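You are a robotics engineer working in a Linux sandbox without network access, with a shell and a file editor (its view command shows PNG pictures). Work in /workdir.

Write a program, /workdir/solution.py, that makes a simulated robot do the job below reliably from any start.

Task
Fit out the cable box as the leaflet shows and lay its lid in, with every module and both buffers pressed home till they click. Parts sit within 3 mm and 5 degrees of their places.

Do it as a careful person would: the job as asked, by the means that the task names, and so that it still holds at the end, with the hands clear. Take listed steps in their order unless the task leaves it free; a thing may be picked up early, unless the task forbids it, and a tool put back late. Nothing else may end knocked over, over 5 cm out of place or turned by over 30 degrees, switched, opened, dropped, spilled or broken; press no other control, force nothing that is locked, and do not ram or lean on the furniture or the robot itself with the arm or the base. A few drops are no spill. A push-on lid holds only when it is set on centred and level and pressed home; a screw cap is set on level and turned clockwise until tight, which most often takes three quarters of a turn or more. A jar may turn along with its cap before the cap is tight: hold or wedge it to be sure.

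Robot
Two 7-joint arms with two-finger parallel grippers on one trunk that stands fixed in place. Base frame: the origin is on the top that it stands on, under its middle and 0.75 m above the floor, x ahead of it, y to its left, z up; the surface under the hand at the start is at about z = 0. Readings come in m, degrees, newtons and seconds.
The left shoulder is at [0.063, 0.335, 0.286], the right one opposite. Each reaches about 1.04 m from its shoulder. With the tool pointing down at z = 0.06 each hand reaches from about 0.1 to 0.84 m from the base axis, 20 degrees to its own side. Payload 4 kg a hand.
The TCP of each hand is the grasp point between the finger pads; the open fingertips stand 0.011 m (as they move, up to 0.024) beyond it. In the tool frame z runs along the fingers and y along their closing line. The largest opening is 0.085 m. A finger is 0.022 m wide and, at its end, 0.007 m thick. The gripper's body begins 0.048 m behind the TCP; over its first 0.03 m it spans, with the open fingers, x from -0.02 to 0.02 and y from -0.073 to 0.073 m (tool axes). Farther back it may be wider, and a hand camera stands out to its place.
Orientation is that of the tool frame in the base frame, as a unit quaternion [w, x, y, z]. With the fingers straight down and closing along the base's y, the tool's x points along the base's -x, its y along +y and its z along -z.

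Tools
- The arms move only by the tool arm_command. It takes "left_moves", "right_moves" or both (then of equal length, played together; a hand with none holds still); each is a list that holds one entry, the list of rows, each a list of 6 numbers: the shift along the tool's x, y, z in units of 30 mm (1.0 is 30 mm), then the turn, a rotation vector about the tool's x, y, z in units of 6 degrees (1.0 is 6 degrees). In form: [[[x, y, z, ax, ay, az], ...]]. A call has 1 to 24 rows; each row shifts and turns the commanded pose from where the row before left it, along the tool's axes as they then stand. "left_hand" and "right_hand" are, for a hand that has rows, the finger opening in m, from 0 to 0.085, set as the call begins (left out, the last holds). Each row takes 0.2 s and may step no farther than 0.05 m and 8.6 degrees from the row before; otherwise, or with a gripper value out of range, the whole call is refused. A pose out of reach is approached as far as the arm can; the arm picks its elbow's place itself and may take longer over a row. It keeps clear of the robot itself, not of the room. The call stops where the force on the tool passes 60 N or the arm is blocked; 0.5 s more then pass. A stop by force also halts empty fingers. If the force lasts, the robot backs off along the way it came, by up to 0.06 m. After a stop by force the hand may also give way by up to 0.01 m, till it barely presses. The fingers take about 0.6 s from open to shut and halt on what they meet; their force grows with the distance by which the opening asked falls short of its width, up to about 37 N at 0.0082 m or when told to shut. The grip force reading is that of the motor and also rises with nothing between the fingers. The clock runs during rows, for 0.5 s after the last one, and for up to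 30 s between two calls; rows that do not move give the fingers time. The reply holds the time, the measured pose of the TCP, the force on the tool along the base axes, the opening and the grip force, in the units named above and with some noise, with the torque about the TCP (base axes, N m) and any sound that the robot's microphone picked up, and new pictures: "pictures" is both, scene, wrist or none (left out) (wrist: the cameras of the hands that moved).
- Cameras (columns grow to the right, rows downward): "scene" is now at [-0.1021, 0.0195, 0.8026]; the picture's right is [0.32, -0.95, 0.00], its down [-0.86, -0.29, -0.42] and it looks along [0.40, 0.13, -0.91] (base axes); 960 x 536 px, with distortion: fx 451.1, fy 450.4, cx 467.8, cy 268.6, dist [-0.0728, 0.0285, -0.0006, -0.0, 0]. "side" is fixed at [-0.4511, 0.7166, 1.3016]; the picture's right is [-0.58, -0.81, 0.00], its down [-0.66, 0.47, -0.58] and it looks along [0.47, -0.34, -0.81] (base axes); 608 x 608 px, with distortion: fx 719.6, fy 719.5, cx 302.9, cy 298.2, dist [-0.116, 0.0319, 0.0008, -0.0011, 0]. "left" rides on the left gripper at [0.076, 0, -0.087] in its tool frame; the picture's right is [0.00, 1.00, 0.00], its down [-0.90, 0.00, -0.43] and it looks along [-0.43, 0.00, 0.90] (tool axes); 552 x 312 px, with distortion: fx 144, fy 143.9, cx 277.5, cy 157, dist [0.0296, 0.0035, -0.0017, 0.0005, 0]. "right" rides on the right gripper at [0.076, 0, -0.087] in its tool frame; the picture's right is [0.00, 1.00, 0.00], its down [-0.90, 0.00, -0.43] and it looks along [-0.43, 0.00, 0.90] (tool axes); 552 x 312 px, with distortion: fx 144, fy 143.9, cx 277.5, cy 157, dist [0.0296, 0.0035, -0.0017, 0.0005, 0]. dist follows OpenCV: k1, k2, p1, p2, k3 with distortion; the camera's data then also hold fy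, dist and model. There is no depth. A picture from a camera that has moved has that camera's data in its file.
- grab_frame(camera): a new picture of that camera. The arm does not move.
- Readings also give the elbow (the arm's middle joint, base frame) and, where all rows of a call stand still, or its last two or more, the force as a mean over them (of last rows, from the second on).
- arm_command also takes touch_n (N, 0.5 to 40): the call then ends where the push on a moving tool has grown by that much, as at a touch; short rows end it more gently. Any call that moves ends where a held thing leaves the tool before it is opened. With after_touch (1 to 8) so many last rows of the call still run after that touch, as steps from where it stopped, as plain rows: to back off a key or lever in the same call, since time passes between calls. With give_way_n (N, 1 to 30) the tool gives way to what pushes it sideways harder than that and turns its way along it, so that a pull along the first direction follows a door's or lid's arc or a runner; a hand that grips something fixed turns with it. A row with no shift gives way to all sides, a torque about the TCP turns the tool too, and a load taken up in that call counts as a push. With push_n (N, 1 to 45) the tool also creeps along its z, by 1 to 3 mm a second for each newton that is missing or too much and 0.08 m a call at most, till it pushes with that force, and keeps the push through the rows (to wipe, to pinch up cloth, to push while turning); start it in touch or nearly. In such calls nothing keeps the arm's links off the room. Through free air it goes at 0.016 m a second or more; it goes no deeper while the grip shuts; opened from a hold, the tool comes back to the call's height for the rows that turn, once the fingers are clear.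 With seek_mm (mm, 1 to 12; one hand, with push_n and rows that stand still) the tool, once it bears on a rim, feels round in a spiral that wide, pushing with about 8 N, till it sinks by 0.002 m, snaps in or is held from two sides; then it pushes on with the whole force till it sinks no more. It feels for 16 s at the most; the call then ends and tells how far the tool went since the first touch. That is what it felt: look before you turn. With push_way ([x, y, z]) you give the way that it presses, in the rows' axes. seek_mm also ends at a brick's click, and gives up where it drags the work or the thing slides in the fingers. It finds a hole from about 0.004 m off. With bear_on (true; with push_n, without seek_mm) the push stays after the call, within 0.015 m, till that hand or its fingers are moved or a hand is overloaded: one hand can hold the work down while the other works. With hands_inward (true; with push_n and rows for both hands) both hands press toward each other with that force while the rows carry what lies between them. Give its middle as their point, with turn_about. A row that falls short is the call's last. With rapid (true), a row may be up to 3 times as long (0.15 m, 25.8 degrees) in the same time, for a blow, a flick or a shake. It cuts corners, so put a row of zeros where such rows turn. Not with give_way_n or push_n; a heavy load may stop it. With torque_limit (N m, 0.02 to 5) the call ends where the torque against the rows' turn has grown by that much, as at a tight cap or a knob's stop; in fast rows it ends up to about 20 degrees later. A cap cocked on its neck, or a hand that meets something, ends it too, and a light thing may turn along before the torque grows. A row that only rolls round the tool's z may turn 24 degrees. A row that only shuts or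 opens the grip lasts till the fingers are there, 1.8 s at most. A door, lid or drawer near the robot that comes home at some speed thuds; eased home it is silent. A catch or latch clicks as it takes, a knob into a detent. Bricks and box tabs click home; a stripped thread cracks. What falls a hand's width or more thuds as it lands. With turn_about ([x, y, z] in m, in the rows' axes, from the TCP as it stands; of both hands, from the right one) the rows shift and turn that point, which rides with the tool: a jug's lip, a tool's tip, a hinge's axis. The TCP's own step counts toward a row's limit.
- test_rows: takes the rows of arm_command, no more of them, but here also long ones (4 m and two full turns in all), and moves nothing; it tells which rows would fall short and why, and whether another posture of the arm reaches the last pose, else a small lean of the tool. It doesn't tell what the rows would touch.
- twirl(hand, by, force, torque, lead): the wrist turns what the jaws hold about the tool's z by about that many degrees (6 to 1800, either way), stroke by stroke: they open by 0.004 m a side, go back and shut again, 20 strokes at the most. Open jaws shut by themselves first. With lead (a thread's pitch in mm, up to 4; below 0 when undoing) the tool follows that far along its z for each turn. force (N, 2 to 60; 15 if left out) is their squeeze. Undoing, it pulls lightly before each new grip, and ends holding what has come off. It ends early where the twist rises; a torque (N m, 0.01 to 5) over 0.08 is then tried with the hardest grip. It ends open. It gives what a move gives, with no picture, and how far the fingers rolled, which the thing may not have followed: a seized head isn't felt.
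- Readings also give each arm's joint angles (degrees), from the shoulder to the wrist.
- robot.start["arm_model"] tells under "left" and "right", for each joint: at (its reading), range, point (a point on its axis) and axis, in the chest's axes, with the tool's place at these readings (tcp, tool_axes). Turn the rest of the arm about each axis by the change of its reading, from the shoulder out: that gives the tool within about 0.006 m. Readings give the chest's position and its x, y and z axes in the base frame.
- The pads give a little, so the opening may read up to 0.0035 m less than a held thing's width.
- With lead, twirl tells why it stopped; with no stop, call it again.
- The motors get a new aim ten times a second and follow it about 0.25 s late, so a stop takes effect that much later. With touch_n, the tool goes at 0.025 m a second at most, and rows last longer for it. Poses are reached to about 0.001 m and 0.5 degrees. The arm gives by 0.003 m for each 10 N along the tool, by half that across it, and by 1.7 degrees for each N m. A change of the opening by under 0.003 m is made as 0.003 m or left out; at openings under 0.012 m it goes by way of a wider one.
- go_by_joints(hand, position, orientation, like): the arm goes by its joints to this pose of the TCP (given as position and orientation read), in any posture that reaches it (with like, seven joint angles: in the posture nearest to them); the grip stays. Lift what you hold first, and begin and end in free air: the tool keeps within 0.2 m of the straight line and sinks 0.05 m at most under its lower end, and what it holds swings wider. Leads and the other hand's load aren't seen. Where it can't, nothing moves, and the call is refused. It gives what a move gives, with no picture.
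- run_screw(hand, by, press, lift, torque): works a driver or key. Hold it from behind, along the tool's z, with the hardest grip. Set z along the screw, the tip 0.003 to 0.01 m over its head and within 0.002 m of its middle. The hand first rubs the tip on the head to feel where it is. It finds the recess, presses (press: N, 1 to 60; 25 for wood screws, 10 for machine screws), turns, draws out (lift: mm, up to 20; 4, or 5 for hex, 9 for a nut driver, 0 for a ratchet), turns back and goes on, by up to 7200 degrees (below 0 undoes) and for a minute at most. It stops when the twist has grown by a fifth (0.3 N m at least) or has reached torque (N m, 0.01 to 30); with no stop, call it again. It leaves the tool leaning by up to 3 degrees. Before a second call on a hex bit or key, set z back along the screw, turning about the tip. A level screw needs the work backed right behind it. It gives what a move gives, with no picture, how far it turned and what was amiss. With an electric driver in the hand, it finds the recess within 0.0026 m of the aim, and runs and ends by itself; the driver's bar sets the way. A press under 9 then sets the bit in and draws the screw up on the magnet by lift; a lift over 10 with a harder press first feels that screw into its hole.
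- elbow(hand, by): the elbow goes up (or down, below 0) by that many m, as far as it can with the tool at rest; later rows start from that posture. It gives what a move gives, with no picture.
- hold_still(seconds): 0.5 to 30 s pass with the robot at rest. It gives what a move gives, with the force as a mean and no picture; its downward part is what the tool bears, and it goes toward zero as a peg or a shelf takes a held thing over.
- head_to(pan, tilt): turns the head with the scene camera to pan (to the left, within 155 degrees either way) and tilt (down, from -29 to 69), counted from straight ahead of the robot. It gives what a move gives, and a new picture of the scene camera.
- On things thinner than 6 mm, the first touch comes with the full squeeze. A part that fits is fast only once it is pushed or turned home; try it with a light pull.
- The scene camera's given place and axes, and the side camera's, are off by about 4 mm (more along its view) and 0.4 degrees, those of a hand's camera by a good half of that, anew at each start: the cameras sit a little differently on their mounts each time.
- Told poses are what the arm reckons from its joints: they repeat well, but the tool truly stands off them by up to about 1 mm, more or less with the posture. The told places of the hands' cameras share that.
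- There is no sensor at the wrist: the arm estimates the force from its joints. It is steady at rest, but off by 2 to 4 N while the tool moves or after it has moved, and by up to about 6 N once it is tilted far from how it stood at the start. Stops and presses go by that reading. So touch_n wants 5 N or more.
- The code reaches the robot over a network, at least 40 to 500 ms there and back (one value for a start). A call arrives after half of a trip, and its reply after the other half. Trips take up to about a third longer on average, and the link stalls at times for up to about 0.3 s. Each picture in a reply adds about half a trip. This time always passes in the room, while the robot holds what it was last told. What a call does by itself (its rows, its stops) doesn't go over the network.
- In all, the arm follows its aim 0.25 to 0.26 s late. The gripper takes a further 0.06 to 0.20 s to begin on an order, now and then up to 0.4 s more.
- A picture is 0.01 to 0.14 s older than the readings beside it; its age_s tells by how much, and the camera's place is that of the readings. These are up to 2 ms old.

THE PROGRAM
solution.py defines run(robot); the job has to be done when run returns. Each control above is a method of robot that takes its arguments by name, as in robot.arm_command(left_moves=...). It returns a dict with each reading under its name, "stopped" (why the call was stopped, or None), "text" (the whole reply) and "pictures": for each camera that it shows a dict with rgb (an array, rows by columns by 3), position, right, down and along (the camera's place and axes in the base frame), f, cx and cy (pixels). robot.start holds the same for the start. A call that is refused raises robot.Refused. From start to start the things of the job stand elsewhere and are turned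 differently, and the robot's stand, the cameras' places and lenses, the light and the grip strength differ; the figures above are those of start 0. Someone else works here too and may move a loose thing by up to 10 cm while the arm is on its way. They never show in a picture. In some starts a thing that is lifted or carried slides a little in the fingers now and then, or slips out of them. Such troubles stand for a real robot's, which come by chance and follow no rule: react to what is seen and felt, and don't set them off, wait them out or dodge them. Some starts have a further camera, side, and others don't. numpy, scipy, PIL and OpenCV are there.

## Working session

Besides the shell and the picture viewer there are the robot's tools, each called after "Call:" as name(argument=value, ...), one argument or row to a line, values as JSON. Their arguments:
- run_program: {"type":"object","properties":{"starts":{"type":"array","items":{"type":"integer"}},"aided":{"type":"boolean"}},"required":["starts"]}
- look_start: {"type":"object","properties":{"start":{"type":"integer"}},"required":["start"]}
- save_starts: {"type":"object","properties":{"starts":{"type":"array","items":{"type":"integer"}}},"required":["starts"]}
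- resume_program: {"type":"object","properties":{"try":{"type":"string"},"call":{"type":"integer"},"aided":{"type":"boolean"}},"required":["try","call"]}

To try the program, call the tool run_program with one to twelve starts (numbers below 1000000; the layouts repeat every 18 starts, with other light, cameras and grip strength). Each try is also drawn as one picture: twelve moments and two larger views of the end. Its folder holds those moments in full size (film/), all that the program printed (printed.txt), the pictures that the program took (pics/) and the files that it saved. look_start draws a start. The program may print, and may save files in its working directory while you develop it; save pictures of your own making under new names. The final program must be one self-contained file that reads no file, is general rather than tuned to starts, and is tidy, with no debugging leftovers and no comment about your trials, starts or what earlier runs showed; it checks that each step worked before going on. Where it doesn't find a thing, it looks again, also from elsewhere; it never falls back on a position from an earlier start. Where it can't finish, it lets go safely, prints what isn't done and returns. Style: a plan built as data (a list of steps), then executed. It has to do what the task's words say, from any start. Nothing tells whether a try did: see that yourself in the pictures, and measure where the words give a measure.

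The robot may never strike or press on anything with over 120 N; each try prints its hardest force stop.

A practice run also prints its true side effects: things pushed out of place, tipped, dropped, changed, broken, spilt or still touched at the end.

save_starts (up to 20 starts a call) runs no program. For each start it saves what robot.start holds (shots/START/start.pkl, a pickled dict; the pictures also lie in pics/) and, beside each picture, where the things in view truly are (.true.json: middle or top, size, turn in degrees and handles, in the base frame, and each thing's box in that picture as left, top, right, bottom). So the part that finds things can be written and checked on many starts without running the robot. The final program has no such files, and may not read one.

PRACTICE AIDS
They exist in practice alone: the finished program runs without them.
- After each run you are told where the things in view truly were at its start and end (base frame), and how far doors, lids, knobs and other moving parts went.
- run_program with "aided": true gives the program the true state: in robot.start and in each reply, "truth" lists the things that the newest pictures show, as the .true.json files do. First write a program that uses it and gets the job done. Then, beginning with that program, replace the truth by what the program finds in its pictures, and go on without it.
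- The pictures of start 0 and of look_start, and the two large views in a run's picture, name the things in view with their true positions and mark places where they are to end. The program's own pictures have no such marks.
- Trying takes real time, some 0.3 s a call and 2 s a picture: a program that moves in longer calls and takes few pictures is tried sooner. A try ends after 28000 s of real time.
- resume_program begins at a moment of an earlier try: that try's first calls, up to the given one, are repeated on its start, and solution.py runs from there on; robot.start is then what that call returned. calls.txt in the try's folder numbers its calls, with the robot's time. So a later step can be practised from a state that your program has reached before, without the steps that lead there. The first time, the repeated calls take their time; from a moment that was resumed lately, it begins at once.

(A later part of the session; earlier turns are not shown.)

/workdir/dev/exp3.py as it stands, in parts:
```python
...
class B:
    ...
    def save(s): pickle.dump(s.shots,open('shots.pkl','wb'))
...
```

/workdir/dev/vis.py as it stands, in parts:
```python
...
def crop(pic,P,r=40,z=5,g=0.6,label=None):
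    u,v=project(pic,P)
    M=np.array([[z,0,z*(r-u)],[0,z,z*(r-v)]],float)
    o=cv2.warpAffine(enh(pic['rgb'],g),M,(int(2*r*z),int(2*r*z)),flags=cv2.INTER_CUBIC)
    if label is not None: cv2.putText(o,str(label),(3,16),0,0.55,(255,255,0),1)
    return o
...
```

Call:
run_program(
  starts=[183,184,185,186,187,188,189,190,191,192,193,194],
)

```text
start 183: the program ran to its end; ended at 1422 s after 601 calls; force stops 0; side effects: none; picture: runs/063_start183/film.png
truly, at the start (base frame, m): cable box middle [0.203, -0.135, 0.02], turned -46.0 degrees; cord grommet middle [0.065, -0.226, 0.006], turned -147.0 degrees; cord grommet middle [0.01, -0.113, 0.006], turned -96.0 degrees; flap frame middle [0.223, 0.108, 0.002], turned -54.0 degrees; flap lid middle [0.437, -0.167, 0.0], turned -50.0 degrees; switch module middle [0.409, -0.421, 0.007], turned 176.0 degrees; socket module middle [0.338, -0.322, 0.007], turned -164.0 degrees; socket module middle [0.217, -0.474, 0.007], turned 23.0 degrees; charger module middle [0.135, -0.264, 0.007], turned -134.0 degrees; data module middle [0.189, -0.352, 0.007], turned -54.0 degrees; lid buffer middle [-0.027, 0.129, -0.003], turned 168.0 degrees; lid buffer middle [-0.057, 0.201, -0.003], turned -157.0 degrees; cable box leaflet middle [0.479, 0.105, 0.123], turned -50.0 degrees; buffer holder middle [0.068, 0.097, -0.003], turned -50.0 degrees
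truly, at the end (base frame, m): cable box middle [0.22, -0.153, 0.02], turned -46.0 degrees; cord grommet middle [0.11, -0.039, 0.034], turned -46.0 degrees; flap frame middle [0.221, -0.153, 0.045], turned -46.0 degrees; flap lid middle [0.229, -0.146, 0.061], turned -46.0 degrees
Done: click the switch into bay 1.
Done: click a socket into bay 2.
While trying to click a socket into bay 3: the socket slipped out of the fingers.
Done: click a socket into bay 3.
Done: click the charger into bay 4.
Done: click the data module into bay 5.
Done: slide a grommet into the left notch.
Done: slide a grommet into the right notch.
While trying to set the frame on the box: the fingers met something on their way round the frame.
Done: set the frame on the box.
Done: click a buffer into the left hole.
Done: click a buffer into the right hole.
Done: lay the lid into the frame.

start 184: the program ran to its end; ended at 2280 s after 868 calls; force stops 0; side effects: none; picture: runs/063_start184/film.png
truly, at the start (base frame, m): cable box middle [0.214, -0.392, 0.02], turned -134.0 degrees; cord grommet middle [-0.123, 0.013, 0.006], turned 178.0 degrees; cord grommet middle [-0.249, -0.048, 0.006], turned 90.0 degrees; flap frame middle [0.222, 0.044, 0.002], turned -49.0 degrees; flap lid middle [0.488, -0.227, 0.0], turned -50.0 degrees; switch module middle [0.421, -0.387, 0.008], turned 90.0 degrees; socket module middle [0.571, -0.589, 0.008], turned -47.0 degrees; socket module middle [0.432, -0.526, 0.008], turned -153.0 degrees; charger module middle [0.138, -0.192, 0.008], turned 28.0 degrees; data module middle [0.498, -0.464, 0.008], turned -40.0 degrees; lid buffer middle [-0.074, -0.052, -0.002], turned 80.0 degrees; lid buffer middle [0.066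, -0.049, -0.002], turned 153.0 degrees; cable box leaflet middle [0.493, 0.044, 0.124], turned -49.0 degrees
truly, at the end (base frame, m): cable box middle [0.169, -0.439, 0.02], turned -134.0 degrees; flap frame middle [0.169, -0.44, 0.045], turned -134.0 degrees; flap lid middle [0.176, -0.446, 0.061], turned -134.0 degrees; lid buffer middle [0.053, -0.508, 0.043], turned 106.0 degrees
While trying to click the switch into bay 1: the box is not where it was.
Done: click the switch into bay 1.
Done: click a socket into bay 2.
Done: click a socket into bay 3.
While trying to click the charger into bay 4: the charger slipped out of the fingers.
Done: click the charger into bay 4.
Done: click the data module into bay 5.
Done: slide a grommet into the left notch.
Done: slide a grommet into the right notch.
Done: set the frame on the box.
While trying to click a buffer into the left hole: the buffer slipped out of the fingers.
Done: click a buffer into the left hole.
While trying to click a buffer into the right hole: the buffer slipped out of the fingers.
Done: click a buffer into the right hole.
Done: lay the lid into the frame.

start 185: the program ran to its end; ended at 1675 s after 700 calls; force stops 0; side effects: none; picture: runs/063_start185/film.png
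truly, at the start (base frame, m): cable box middle [0.29, -0.154, 0.022], turned -51.0 degrees; cord grommet middle [-0.114, 0.155, 0.008], turned 59.0 degrees; cord grommet middle [-0.182, 0.0, 0.008], turned 10.0 degrees; flap frame middle [0.288, 0.089, 0.004], turned -50.0 degrees; flap lid middle [0.507, -0.202, 0.002], turned -51.0 degrees; switch module middle [0.42, -0.457, 0.01], turned 147.0 degrees; socket module middle [0.546, -0.535, 0.01], turned 98.0 degrees; socket module middle [0.19, -0.324, 0.01], turned -11.0 degrees; charger module middle [0.521, -0.426, 0.01], turned -177.0 degrees; data module middle [0.19, -0.223, 0.01], turned -57.0 degrees; lid buffer middle [0.104, -0.095, 0.0], turned 91.0 degrees; lid buffer middle [0.045, -0.089, 0.0], turned 128.0 degrees; cable box leaflet middle [0.552, 0.065, 0.126], turned -49.0 degrees
truly, at the end (base frame, m): cable box middle [0.29, -0.155, 0.022], turned -51.0 degrees; cord grommet middle [0.19, -0.032, 0.036], turned 129.0 degrees; cord grommet middle [0.39, -0.278, 0.036], turned -51.0 degrees; flap frame middle [0.289, -0.155, 0.047], turned -51.0 degrees; flap lid middle [0.298, -0.148, 0.063], turned -51.0 degrees; socket module middle [0.299, -0.147, 0.018], turned 129.0 degrees; socket module middle [0.265, -0.105, 0.018], turned -51.0 degrees; charger module middle [0.334, -0.19, 0.018], turned 129.0 degrees; lid buffer middle [0.18, -0.076, 0.045], turned 0.0 degrees; lid buffer middle [0.344, -0.278, 0.045], turned -29.0 degrees
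Done: click the switch into bay 1.
Done: click a socket into bay 2.
Done: click a socket into bay 3.
Done: click the charger into bay 4.
Done: click the data module into bay 5.
Done: slide a grommet into the left notch.
While trying to slide a grommet into the right notch: the grommet slipped out of the fingers.
Done: slide a grommet into the right notch.
Done: set the frame on the box.
Done: click a buffer into the left hole.
Done: click a buffer into the right hole.
Done: lay the lid into the frame.

start 186: the program ran to its end; ended at 1482 s after 606 calls; force stops 0; side effects: none; picture: runs/063_start186/film.png
truly, at the start (base frame, m): cable box middle [0.249, -0.17, 0.02], turned -42.0 degrees; cord grommet middle [-0.193, 0.083, 0.006], turned 141.0 degrees; cord grommet middle [-0.092, -0.244, 0.006], turned -44.0 degrees; flap frame middle [0.206, 0.084, 0.002], turned -41.0 degrees; flap lid middle [0.453, -0.18, 0.0], turned -43.0 degrees; switch module middle [0.555, -0.484, 0.008], turned 50.0 degrees; socket module middle [0.224, -0.361, 0.008], turned -97.0 degrees; socket module middle [0.312, -0.441, 0.008], turned 91.0 degrees; charger module middle [0.45, -0.365, 0.008], turned 162.0 degrees; data module middle [0.472, -0.537, 0.008], turned 54.0 degrees; lid buffer middle [-0.015, -0.096, -0.003], turned 38.0 degrees; lid buffer middle [0.073, -0.223, -0.003], turned -172.0 degrees; cable box leaflet middle [0.496, 0.086, 0.123], turned -42.0 degrees
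truly, at the end (base frame, m): cable box middle [0.248, -0.171, 0.02], turned -43.0 degrees; cord grommet middle [0.364, -0.279, 0.034], turned 138.0 degrees; flap frame middle [0.248, -0.171, 0.045], turned -43.0 degrees; flap lid middle [0.255, -0.163, 0.061], turned -43.0 degrees
Done: click the switch into bay 1.
Done: click a socket into bay 2.
Done: click a socket into bay 3.
Done: click the charger into bay 4.
Done: click the data module into bay 5.
Done: slide a grommet into the left notch.
Done: slide a grommet into the right notch.
Done: set the frame on the box.
Done: click a buffer into the left hole.
Done: click a buffer into the right hole.
Done: lay the lid into the frame.

start 187: the program ran to its end; ended at 1803 s after 681 calls; force stops 0; side effects: none; picture: runs/063_start187/film.png
truly, at the start (base frame, m): cable box middle [0.239, -0.14, 0.027], turned -47.0 degrees; cord grommet middle [0.147, 0.342, 0.013], turned -137.0 degrees; cord grommet middle [-0.013, 0.15, 0.013], turned -166.0 degrees; flap frame middle [0.204, 0.136, 0.009], turned -45.0 degrees; flap lid middle [0.472, -0.154, 0.007], turned -53.0 degrees; switch module middle [0.444, -0.443, 0.015], turned -37.0 degrees; socket module middle [0.31, -0.354, 0.015], turned -148.0 degrees; socket module middle [0.415, -0.344, 0.015], turned -173.0 degrees; charger module middle [0.329, -0.504, 0.015], turned -20.0 degrees; data module middle [0.166, -0.277, 0.015], turned 81.0 degrees; lid buffer middle [0.139, -0.194, 0.004], turned 70.0 degrees; cable box leaflet middle [0.506, 0.106, 0.131], turned -47.0 degrees
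truly, at the end (base frame, m): cable box middle [0.238, -0.141, 0.027], turned -47.0 degrees; cord grommet middle [0.346, -0.257, 0.041], turned -47.0 degrees; flap frame middle [0.239, -0.141, 0.052], turned -47.0 degrees; flap lid middle [0.247, -0.134, 0.068], turned -47.0 degrees; switch module middle [0.172, -0.052, 0.023], turned 133.0 degrees; socket module middle [0.21, -0.092, 0.023], turned -47.0 degrees; socket module middle [0.247, -0.132, 0.023], turned -48.0 degrees; charger module middle [0.284, -0.173, 0.023], turned -47.0 degrees; data module middle [0.322, -0.213, 0.023], turned -47.0 degrees; lid buffer middle [0.125, -0.069, 0.05], turned 39.0 degrees; lid buffer middle [0.301, -0.26, 0.05], turned -8.0 degrees
Done: click the switch into bay 1.
Done: click a socket into bay 2.
Done: click a socket into bay 3.
Done: click the charger into bay 4.
Done: click the data module into bay 5.
Done: slide a grommet into the left notch.
Done: slide a grommet into the right notch.
Done: set the frame on the box.
While trying to click a buffer into the left hole: the fingers did not come down on the table.
While trying to click a buffer into the left hole: the fingers did not come down on the table.
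While trying to click a buffer into the left hole: the fingers did not come down on the table.
While trying to click a buffer into the left hole: the fingers did not come down on the table.
Done: click a buffer into the left hole.
Done: click a buffer into the right hole.
Done: lay the lid into the frame.

start 188: the program ran to its end; ended at 1506 s after 659 calls; force stops 1, the hardest at 60 N; side effects: none; picture: runs/063_start188/film.png
truly, at the start (base frame, m): 
truly, at the end (base frame, m): cable box middle [0.281, -0.134, 0.025], turned -89.0 degrees; cord grommet middle [0.277, 0.024, 0.039], turned -89.0 degrees; cord grommet middle [0.285, -0.292, 0.039], turned -89.0 degrees; flap frame middle [0.281, -0.134, 0.05], turned -89.0 degrees; flap lid middle [0.292, -0.134, 0.066], turned 91.0 degrees; switch module middle [0.29, -0.024, 0.021], turned 91.0 degrees; socket module middle [0.293, -0.134, 0.021], turned 91.0 degrees; lid buffer middle [0.249, -0.265, 0.048], turned -65.0 degrees
Done: click the switch into bay 1.
Done: click a socket into bay 2.
Done: click a socket into bay 3.
Done: click the charger into bay 4.
Done: click the data module into bay 5.
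Done: slide a grommet into the left notch.
Done: slide a grommet into the right notch.
Done: set the frame on the box.
Done: click a buffer into the left hole.
Done: click a buffer into the right hole.
Done: lay the lid into the frame.

start 189: the program ran to its end; ended at 1417 s after 547 calls; force stops 0; side effects: none; picture: runs/063_start189/film.png
truly, at the start (base frame, m): cable box middle [0.152, 0.066, 0.022], turned 97.0 degrees; cord grommet middle [-0.005, 0.098, 0.008], turned 108.0 degrees; cord grommet middle [0.13, 0.448, 0.008], turned -9.0 degrees; flap frame middle [0.439, 0.27, 0.004], turned -87.0 degrees; flap lid middle [0.447, -0.102, 0.002], turned -70.0 degrees; switch module middle [0.325, -0.338, 0.009], turned 139.0 degrees; socket module middle [0.479, -0.328, 0.009], turned 72.0 degrees; socket module middle [0.224, -0.199, 0.009], turned -176.0 degrees; charger module middle [0.143, -0.244, 0.009], turned 62.0 degrees; data module middle [0.288, -0.101, 0.009], turned 146.0 degrees; lid buffer middle [0.164, 0.31, -0.001], turned -163.0 degrees; lid buffer middle [0.284, 0.376, 0.001], turned 43.0 degrees; cable box leaflet middle [0.647, 0.086, 0.125], turned -86.0 degrees; buffer holder middle [0.253, 0.365, -0.001], turned -58.0 degrees
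truly, at the end (base frame, m): cable box middle [0.156, 0.042, 0.022], turned 96.0 degrees; cord grommet middle [0.14, 0.199, 0.036], turned -84.0 degrees; flap frame middle [0.155, 0.042, 0.047], turned 96.0 degrees; flap lid middle [0.145, 0.04, 0.063], turned -84.0 degrees; socket module middle [0.144, 0.041, 0.018], turned 96.0 degrees; charger module middle [0.138, 0.095, 0.017], turned -84.0 degrees; data module middle [0.133, 0.15, 0.017], turned -84.0 degrees; lid buffer middle [0.177, 0.175, 0.045], turned -153.0 degrees
Done: click the switch into bay 1.
Done: click a socket into bay 2.
Done: click a socket into bay 3.
Done: click the charger into bay 4.
Done: click the data module into bay 5.
Done: slide a grommet into the left notch.
Done: slide a grommet into the right notch.
Done: set the frame on the box.
Done: click a buffer into the left hole.
Done: click a buffer into the right hole.
While trying to lay the lid into the frame: no hand can press on the frame.
Done: lay the lid into the frame.

start 190: the program ran to its end; ended at 1488 s after 629 calls; force stops 0; side effects: none; picture: runs/063_start190/film.png
truly, at the start (base frame, m): 
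truly, at the end (base frame, m): cable box middle [0.265, -0.202, 0.019], turned -39.0 degrees; cord grommet middle [0.142, -0.102, 0.033], turned -39.0 degrees; cord grommet middle [0.387, -0.303, 0.033], turned -39.0 degrees; flap frame middle [0.264, -0.202, 0.044], turned -39.0 degrees; flap lid middle [0.271, -0.196, 0.06], turned -39.0 degrees; lid buffer middle [0.343, -0.312, 0.042], turned -73.0 degrees; lid buffer middle [0.142, -0.147, 0.042], turned 13.0 degrees
Done: click the switch into bay 1.
Done: click a socket into bay 2.
Done: click a socket into bay 3.
Done: click the charger into bay 4.
Done: click the data module into bay 5.
Done: slide a grommet into the left notch.
Done: slide a grommet into the right notch.
Done: set the frame on the box.
Done: click a buffer into the left hole.
Done: click a buffer into the right hole.
Done: lay the lid into the frame.

start 191: the program ran to its end; ended at 1346 s after 613 calls; force stops 0; side effects: none; picture: runs/063_start191/film.png
truly, at the start (base frame, m): cable box middle [0.257, -0.128, 0.02], turned -56.0 degrees; cord grommet middle [0.155, 0.372, 0.006], turned 43.0 degrees; cord grommet middle [0.094, 0.062, 0.006], turned 58.0 degrees; flap frame middle [0.291, 0.103, 0.002], turned -50.0 degrees; flap lid middle [0.522, -0.169, 0.0], turned -52.0 degrees; switch module middle [0.607, -0.387, 0.008], turned 132.0 degrees; socket module middle [0.376, -0.317, 0.008], turned -31.0 degrees; socket module middle [0.337, -0.562, 0.008], turned -8.0 degrees; charger module middle [0.203, -0.337, 0.008], turned -64.0 degrees; data module middle [0.36, -0.44, 0.008], turned 10.0 degrees; lid buffer middle [0.057, -0.185, -0.002], turned -126.0 degrees; lid buffer middle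 [0.041, 0.081, -0.002], turned -118.0 degrees; cable box leaflet middle [0.522, 0.126, 0.124], turned -49.0 degrees; buffer holder middle [0.15, 0.078, 0.009], turned -50.0 degrees
truly, at the end (base frame, m): cable box middle [0.257, -0.128, 0.02], turned -56.0 degrees; cord grommet middle [0.345, -0.26, 0.034], turned -56.0 degrees; flap frame middle [0.257, -0.129, 0.045], turned -56.0 degrees; flap lid middle [0.265, -0.124, 0.061], turned -56.0 degrees; switch module middle [0.205, -0.03, 0.016], turned 124.0 degrees; socket module middle [0.236, -0.076, 0.016], turned 123.0 degrees; socket module middle [0.267, -0.122, 0.016], turned 123.0 degrees; charger module middle [0.297, -0.167, 0.016], turned -56.0 degrees; data module middle [0.328, -0.213, 0.016], turned -56.0 degrees; lid buffer middle [0.155, -0.041, 0.043], turned 85.0 degrees; lid buffer middle [0.3, -0.256, 0.043], turned 148.0 degrees
Done: click the switch into bay 1.
Done: click a socket into bay 2.
Done: click a socket into bay 3.
Done: click the charger into bay 4.
Done: click the data module into bay 5.
Done: slide a grommet into the left notch.
While trying to slide a grommet into the right notch: the grommet slipped out of the fingers.
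Done: slide a grommet into the right notch.
Done: set the frame on the box.
Done: click a buffer into the left hole.
Done: click a buffer into the right hole.
Done: lay the lid into the frame.

start 192: the program ran to its end; ended at 1229 s after 570 calls; force stops 0; side effects: none; picture: runs/063_start192/film.png
truly, at the start (base frame, m): cable box middle [0.3, -0.291, 0.022], turned 38.0 degrees; cord grommet middle [0.252, -0.101, 0.008], turned 4.0 degrees; flap frame middle [0.222, 0.09, 0.004], turned -37.0 degrees; flap lid middle [0.581, -0.171, 0.002], turned -44.0 degrees; switch module middle [0.528, -0.606, 0.01], turned 118.0 degrees; socket module middle [0.492, -0.309, 0.01], turned -143.0 degrees; socket module middle [0.427, -0.412, 0.01], turned 102.0 degrees; charger module middle [0.404, -0.53, 0.01], turned -82.0 degrees; data module middle [0.606, -0.401, 0.01], turned -26.0 degrees; lid buffer middle [-0.035, -0.069, -0.001], turned -122.0 degrees; lid buffer middle [0.079, -0.247, -0.001], turned 91.0 degrees; cable box leaflet middle [0.516, 0.119, 0.126], turned -39.0 degrees
truly, at the end (base frame, m): cable box middle [0.3, -0.291, 0.022], turned 38.0 degrees; cord grommet middle [0.427, -0.194, 0.036], turned -142.0 degrees; cord grommet middle [0.175, -0.387, 0.036], turned -142.0 degrees; flap frame middle [0.3, -0.291, 0.047], turned 38.0 degrees; flap lid middle [0.295, -0.283, 0.063], turned 38.0 degrees; switch module middle [0.206, -0.349, 0.018], turned 38.0 degrees; socket module middle [0.293, -0.281, 0.018], turned -142.0 degrees; socket module middle [0.25, -0.315, 0.018], turned -142.0 degrees; charger module middle [0.337, -0.248, 0.018], turned 38.0 degrees; data module middle [0.38, -0.214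, 0.018], turned 37.0 degrees; lid buffer middle [0.425, -0.239, 0.045], turned 135.0 degrees; lid buffer middle [0.219, -0.398, 0.045], turned 91.0 degrees
Done: click the switch into bay 1.
Done: click a socket into bay 2.
Done: click a socket into bay 3.
Done: click the charger into bay 4.
Done: click the data module into bay 5.
Done: slide a grommet into the left notch.
Done: slide a grommet into the right notch.
Done: set the frame on the box.
Done: click a buffer into the left hole.
Done: click a buffer into the right hole.
Done: lay the lid into the frame.

start 193: the program ran to its end; ended at 1228 s after 586 calls; force stops 0; side effects: none; picture: runs/063_start193/film.png
truly, at the start (base frame, m): 
truly, at the end (base frame, m): cable box middle [0.416, -0.233, 0.027], turned -95.0 degrees; cord grommet middle [0.402, -0.392, 0.041], turned 85.0 degrees; flap frame middle [0.416, -0.234, 0.052], turned -95.0 degrees; flap lid middle [0.427, -0.236, 0.068], turned -95.0 degrees; lid buffer middle [0.37, -0.36, 0.05], turned 123.0 degrees
Done: click the switch into bay 1.
Done: click a socket into bay 2.
Done: click a socket into bay 3.
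Done: click the charger into bay 4.
Done: click the data module into bay 5.
Done: slide a grommet into the left notch.
Done: slide a grommet into the right notch.
Done: set the frame on the box.
Done: click a buffer into the left hole.
Done: click a buffer into the right hole.
Done: lay the lid into the frame.

start 194: the program ran to its end; ended at 1890 s after 730 calls; force stops 0; side effects: none; picture: runs/063_start194/film.png
truly, at the start (base frame, m): cable box middle [0.179, 0.135, 0.028], turned 84.0 degrees; cord grommet middle [0.286, 0.419, 0.014], turned -28.0 degrees; cord grommet middle [0.223, 0.398, 0.014], turned -83.0 degrees; flap frame middle [0.465, 0.356, 0.01], turned -96.0 degrees; flap lid middle [0.414, -0.092, 0.008], turned 92.0 degrees; switch module middle [0.255, -0.16, 0.015], turned 126.0 degrees; socket module middle [0.177, -0.103, 0.015], turned -112.0 degrees; socket module middle [0.206, -0.263, 0.015], turned 175.0 degrees; charger module middle [0.209, -0.355, 0.015], turned 155.0 degrees; data module middle [0.056, -0.146, 0.015], turned 20.0 degrees; lid buffer middle [0.302, 0.502, 0.005], turned -149.0 degrees; lid buffer middle [0.153, 0.366, 0.005], turned 85.0 degrees; buffer holder middle [0.338, 0.37, 0.005], turned -97.0 degrees; cable box leaflet middle [0.624, 0.074, 0.131], turned -97.0 degrees
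truly, at the end (base frame, m): cable box middle [0.179, 0.134, 0.028], turned 84.0 degrees; cord grommet middle [0.195, 0.292, 0.042], turned 84.0 degrees; cord grommet middle [0.163, -0.024, 0.042], turned -96.0 degrees; flap frame middle [0.179, 0.134, 0.053], turned 84.0 degrees; flap lid middle [0.169, 0.136, 0.069], turned 84.0 degrees; switch module middle [0.155, 0.026, 0.023], turned -96.0 degrees; lid buffer middle [0.227, 0.26, 0.051], turned 172.0 degrees; lid buffer middle [0.2, 0.001, 0.051], turned -119.0 degrees
Done: click the switch into bay 1.
Done: click a socket into bay 2.
Done: click a socket into bay 3.
Done: click the charger into bay 4.
Done: click the data module into bay 5.
Done: slide a grommet into the left notch.
Done: slide a grommet into the right notch.
While trying to set the frame on the box: the frame slipped out of the fingers.
Done: set the frame on the box.
Done: click a buffer into the left hole.
While trying to click a buffer into the right hole: the buffer slipped out of the fingers.
Done: click a buffer into the right hole.
Done: lay the lid into the frame.
```

```bash
cd /workdir; ls runs/063_start188 runs/063_start188/film
```

```text
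runs/063_start188:
calls.txt
film
film.png
pics
printed.txt
solution.py

runs/063_start188/film:
00_0s.png
01_30s.png
02_88s.png
03_173s.png
04_286s.png
05_441s.png
06_585s.png
07_904s.png
08_1022s.png
09_1146s.png
10_1419s.png
11_1506s.png
```

View /workdir/runs/063_start188/film.png

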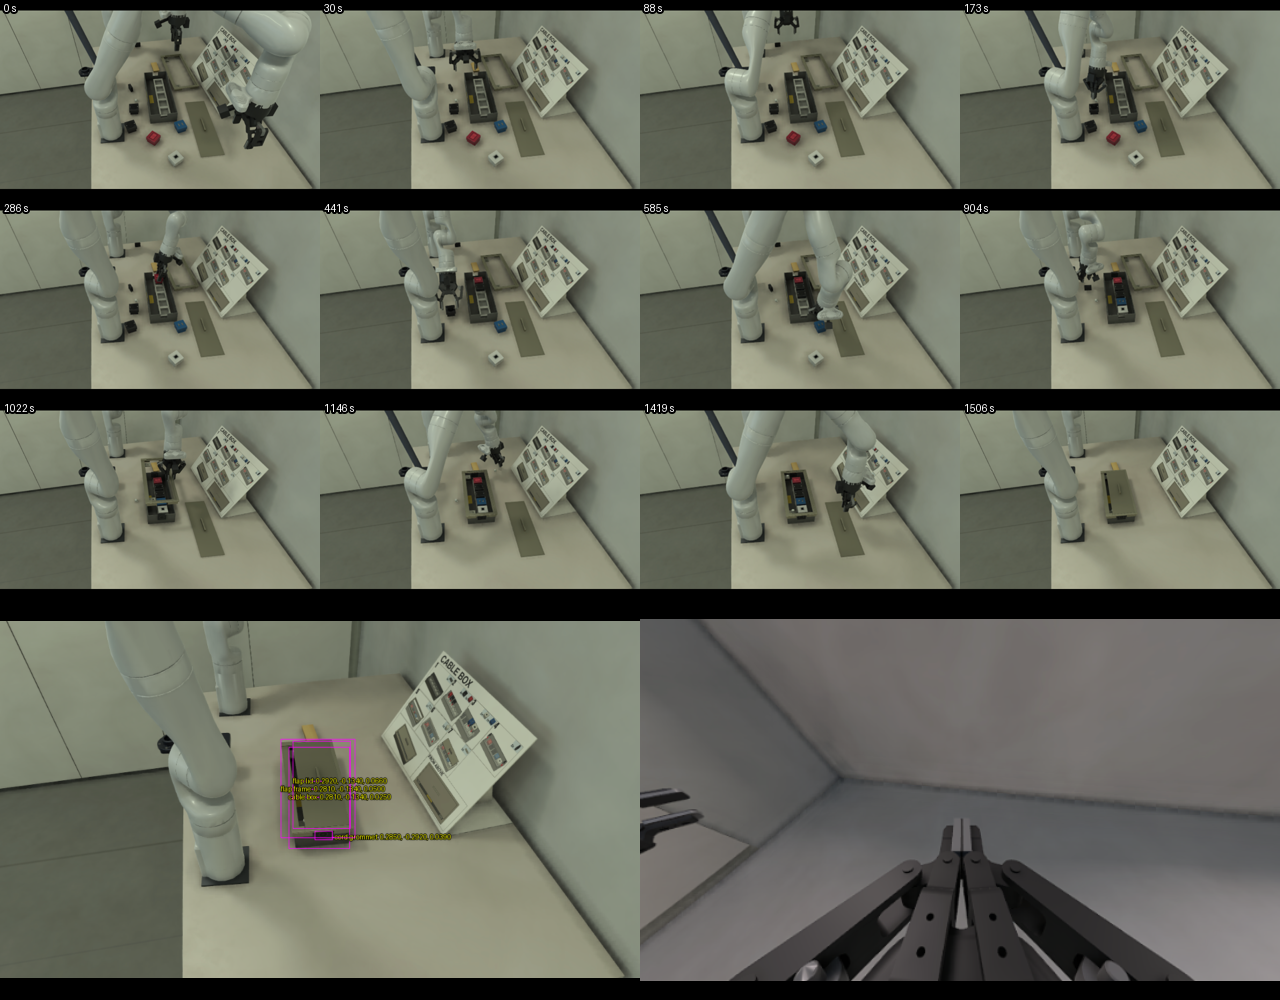

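```bash
cd /workdir; cat dev/clicks.py | head -30; head -5 runs/063_start188/calls.txt | cut -c1-300; grep -c "" runs/063_start188/calls.txt; grep -i -n "snap\|click\|heard\|thud" runs/063_start188/calls.txt | cut -c1-200 | head -20
python - <<'E'
from PIL import Image, ImageDraw
W=Image.new('RGB',(640*3,360*4))
for k,n in enumerate(range(183,195)):
    im=Image.open(f'/workdir/runs/063_start{n}/film.png').convert('RGB')
    w,h=im.size
    c=im.crop((0,600,640,h)); c.thumbnail((640,360))
    ImageDraw.Draw(c).text((4,4),str(n),fill='white')
    W.paste(c,((k%3)*640,(k//3)*360))
W.save('/workdir/dev/ends063.png')
E
```

```text
import glob,re,sys
for f in sorted(glob.glob('/workdir/runs/0*/log.txt')):
    r=f.split('/')[-2]
    if r<sys.argv[1]: continue
    step,heard,tops=None,[],[]
    for i,l in enumerate(open(f)):
        if l.startswith('STEP'): step,heard,tops,i0,ent=l[5:].split(' call')[0],[],[],i+1,''
        heard+=re.findall(r"heard: ([a-z, ]+)",l)
        if l.startswith(' top'): tops.append(l.split()[-1])
        if l.startswith(' entered'): ent=l.strip()
        if l.startswith('PRINT Done: click') and not any('snap' in h or 'click' in h for h in heard): print(r,i0,i+1,step,heard,tops,ent)
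1 3.5 s go_by_joints
2 6.0 s go_by_joints
3 8.5 s go_by_joints
4 11.6 s go_by_joints
5 11.8 s grab_frame
659
```

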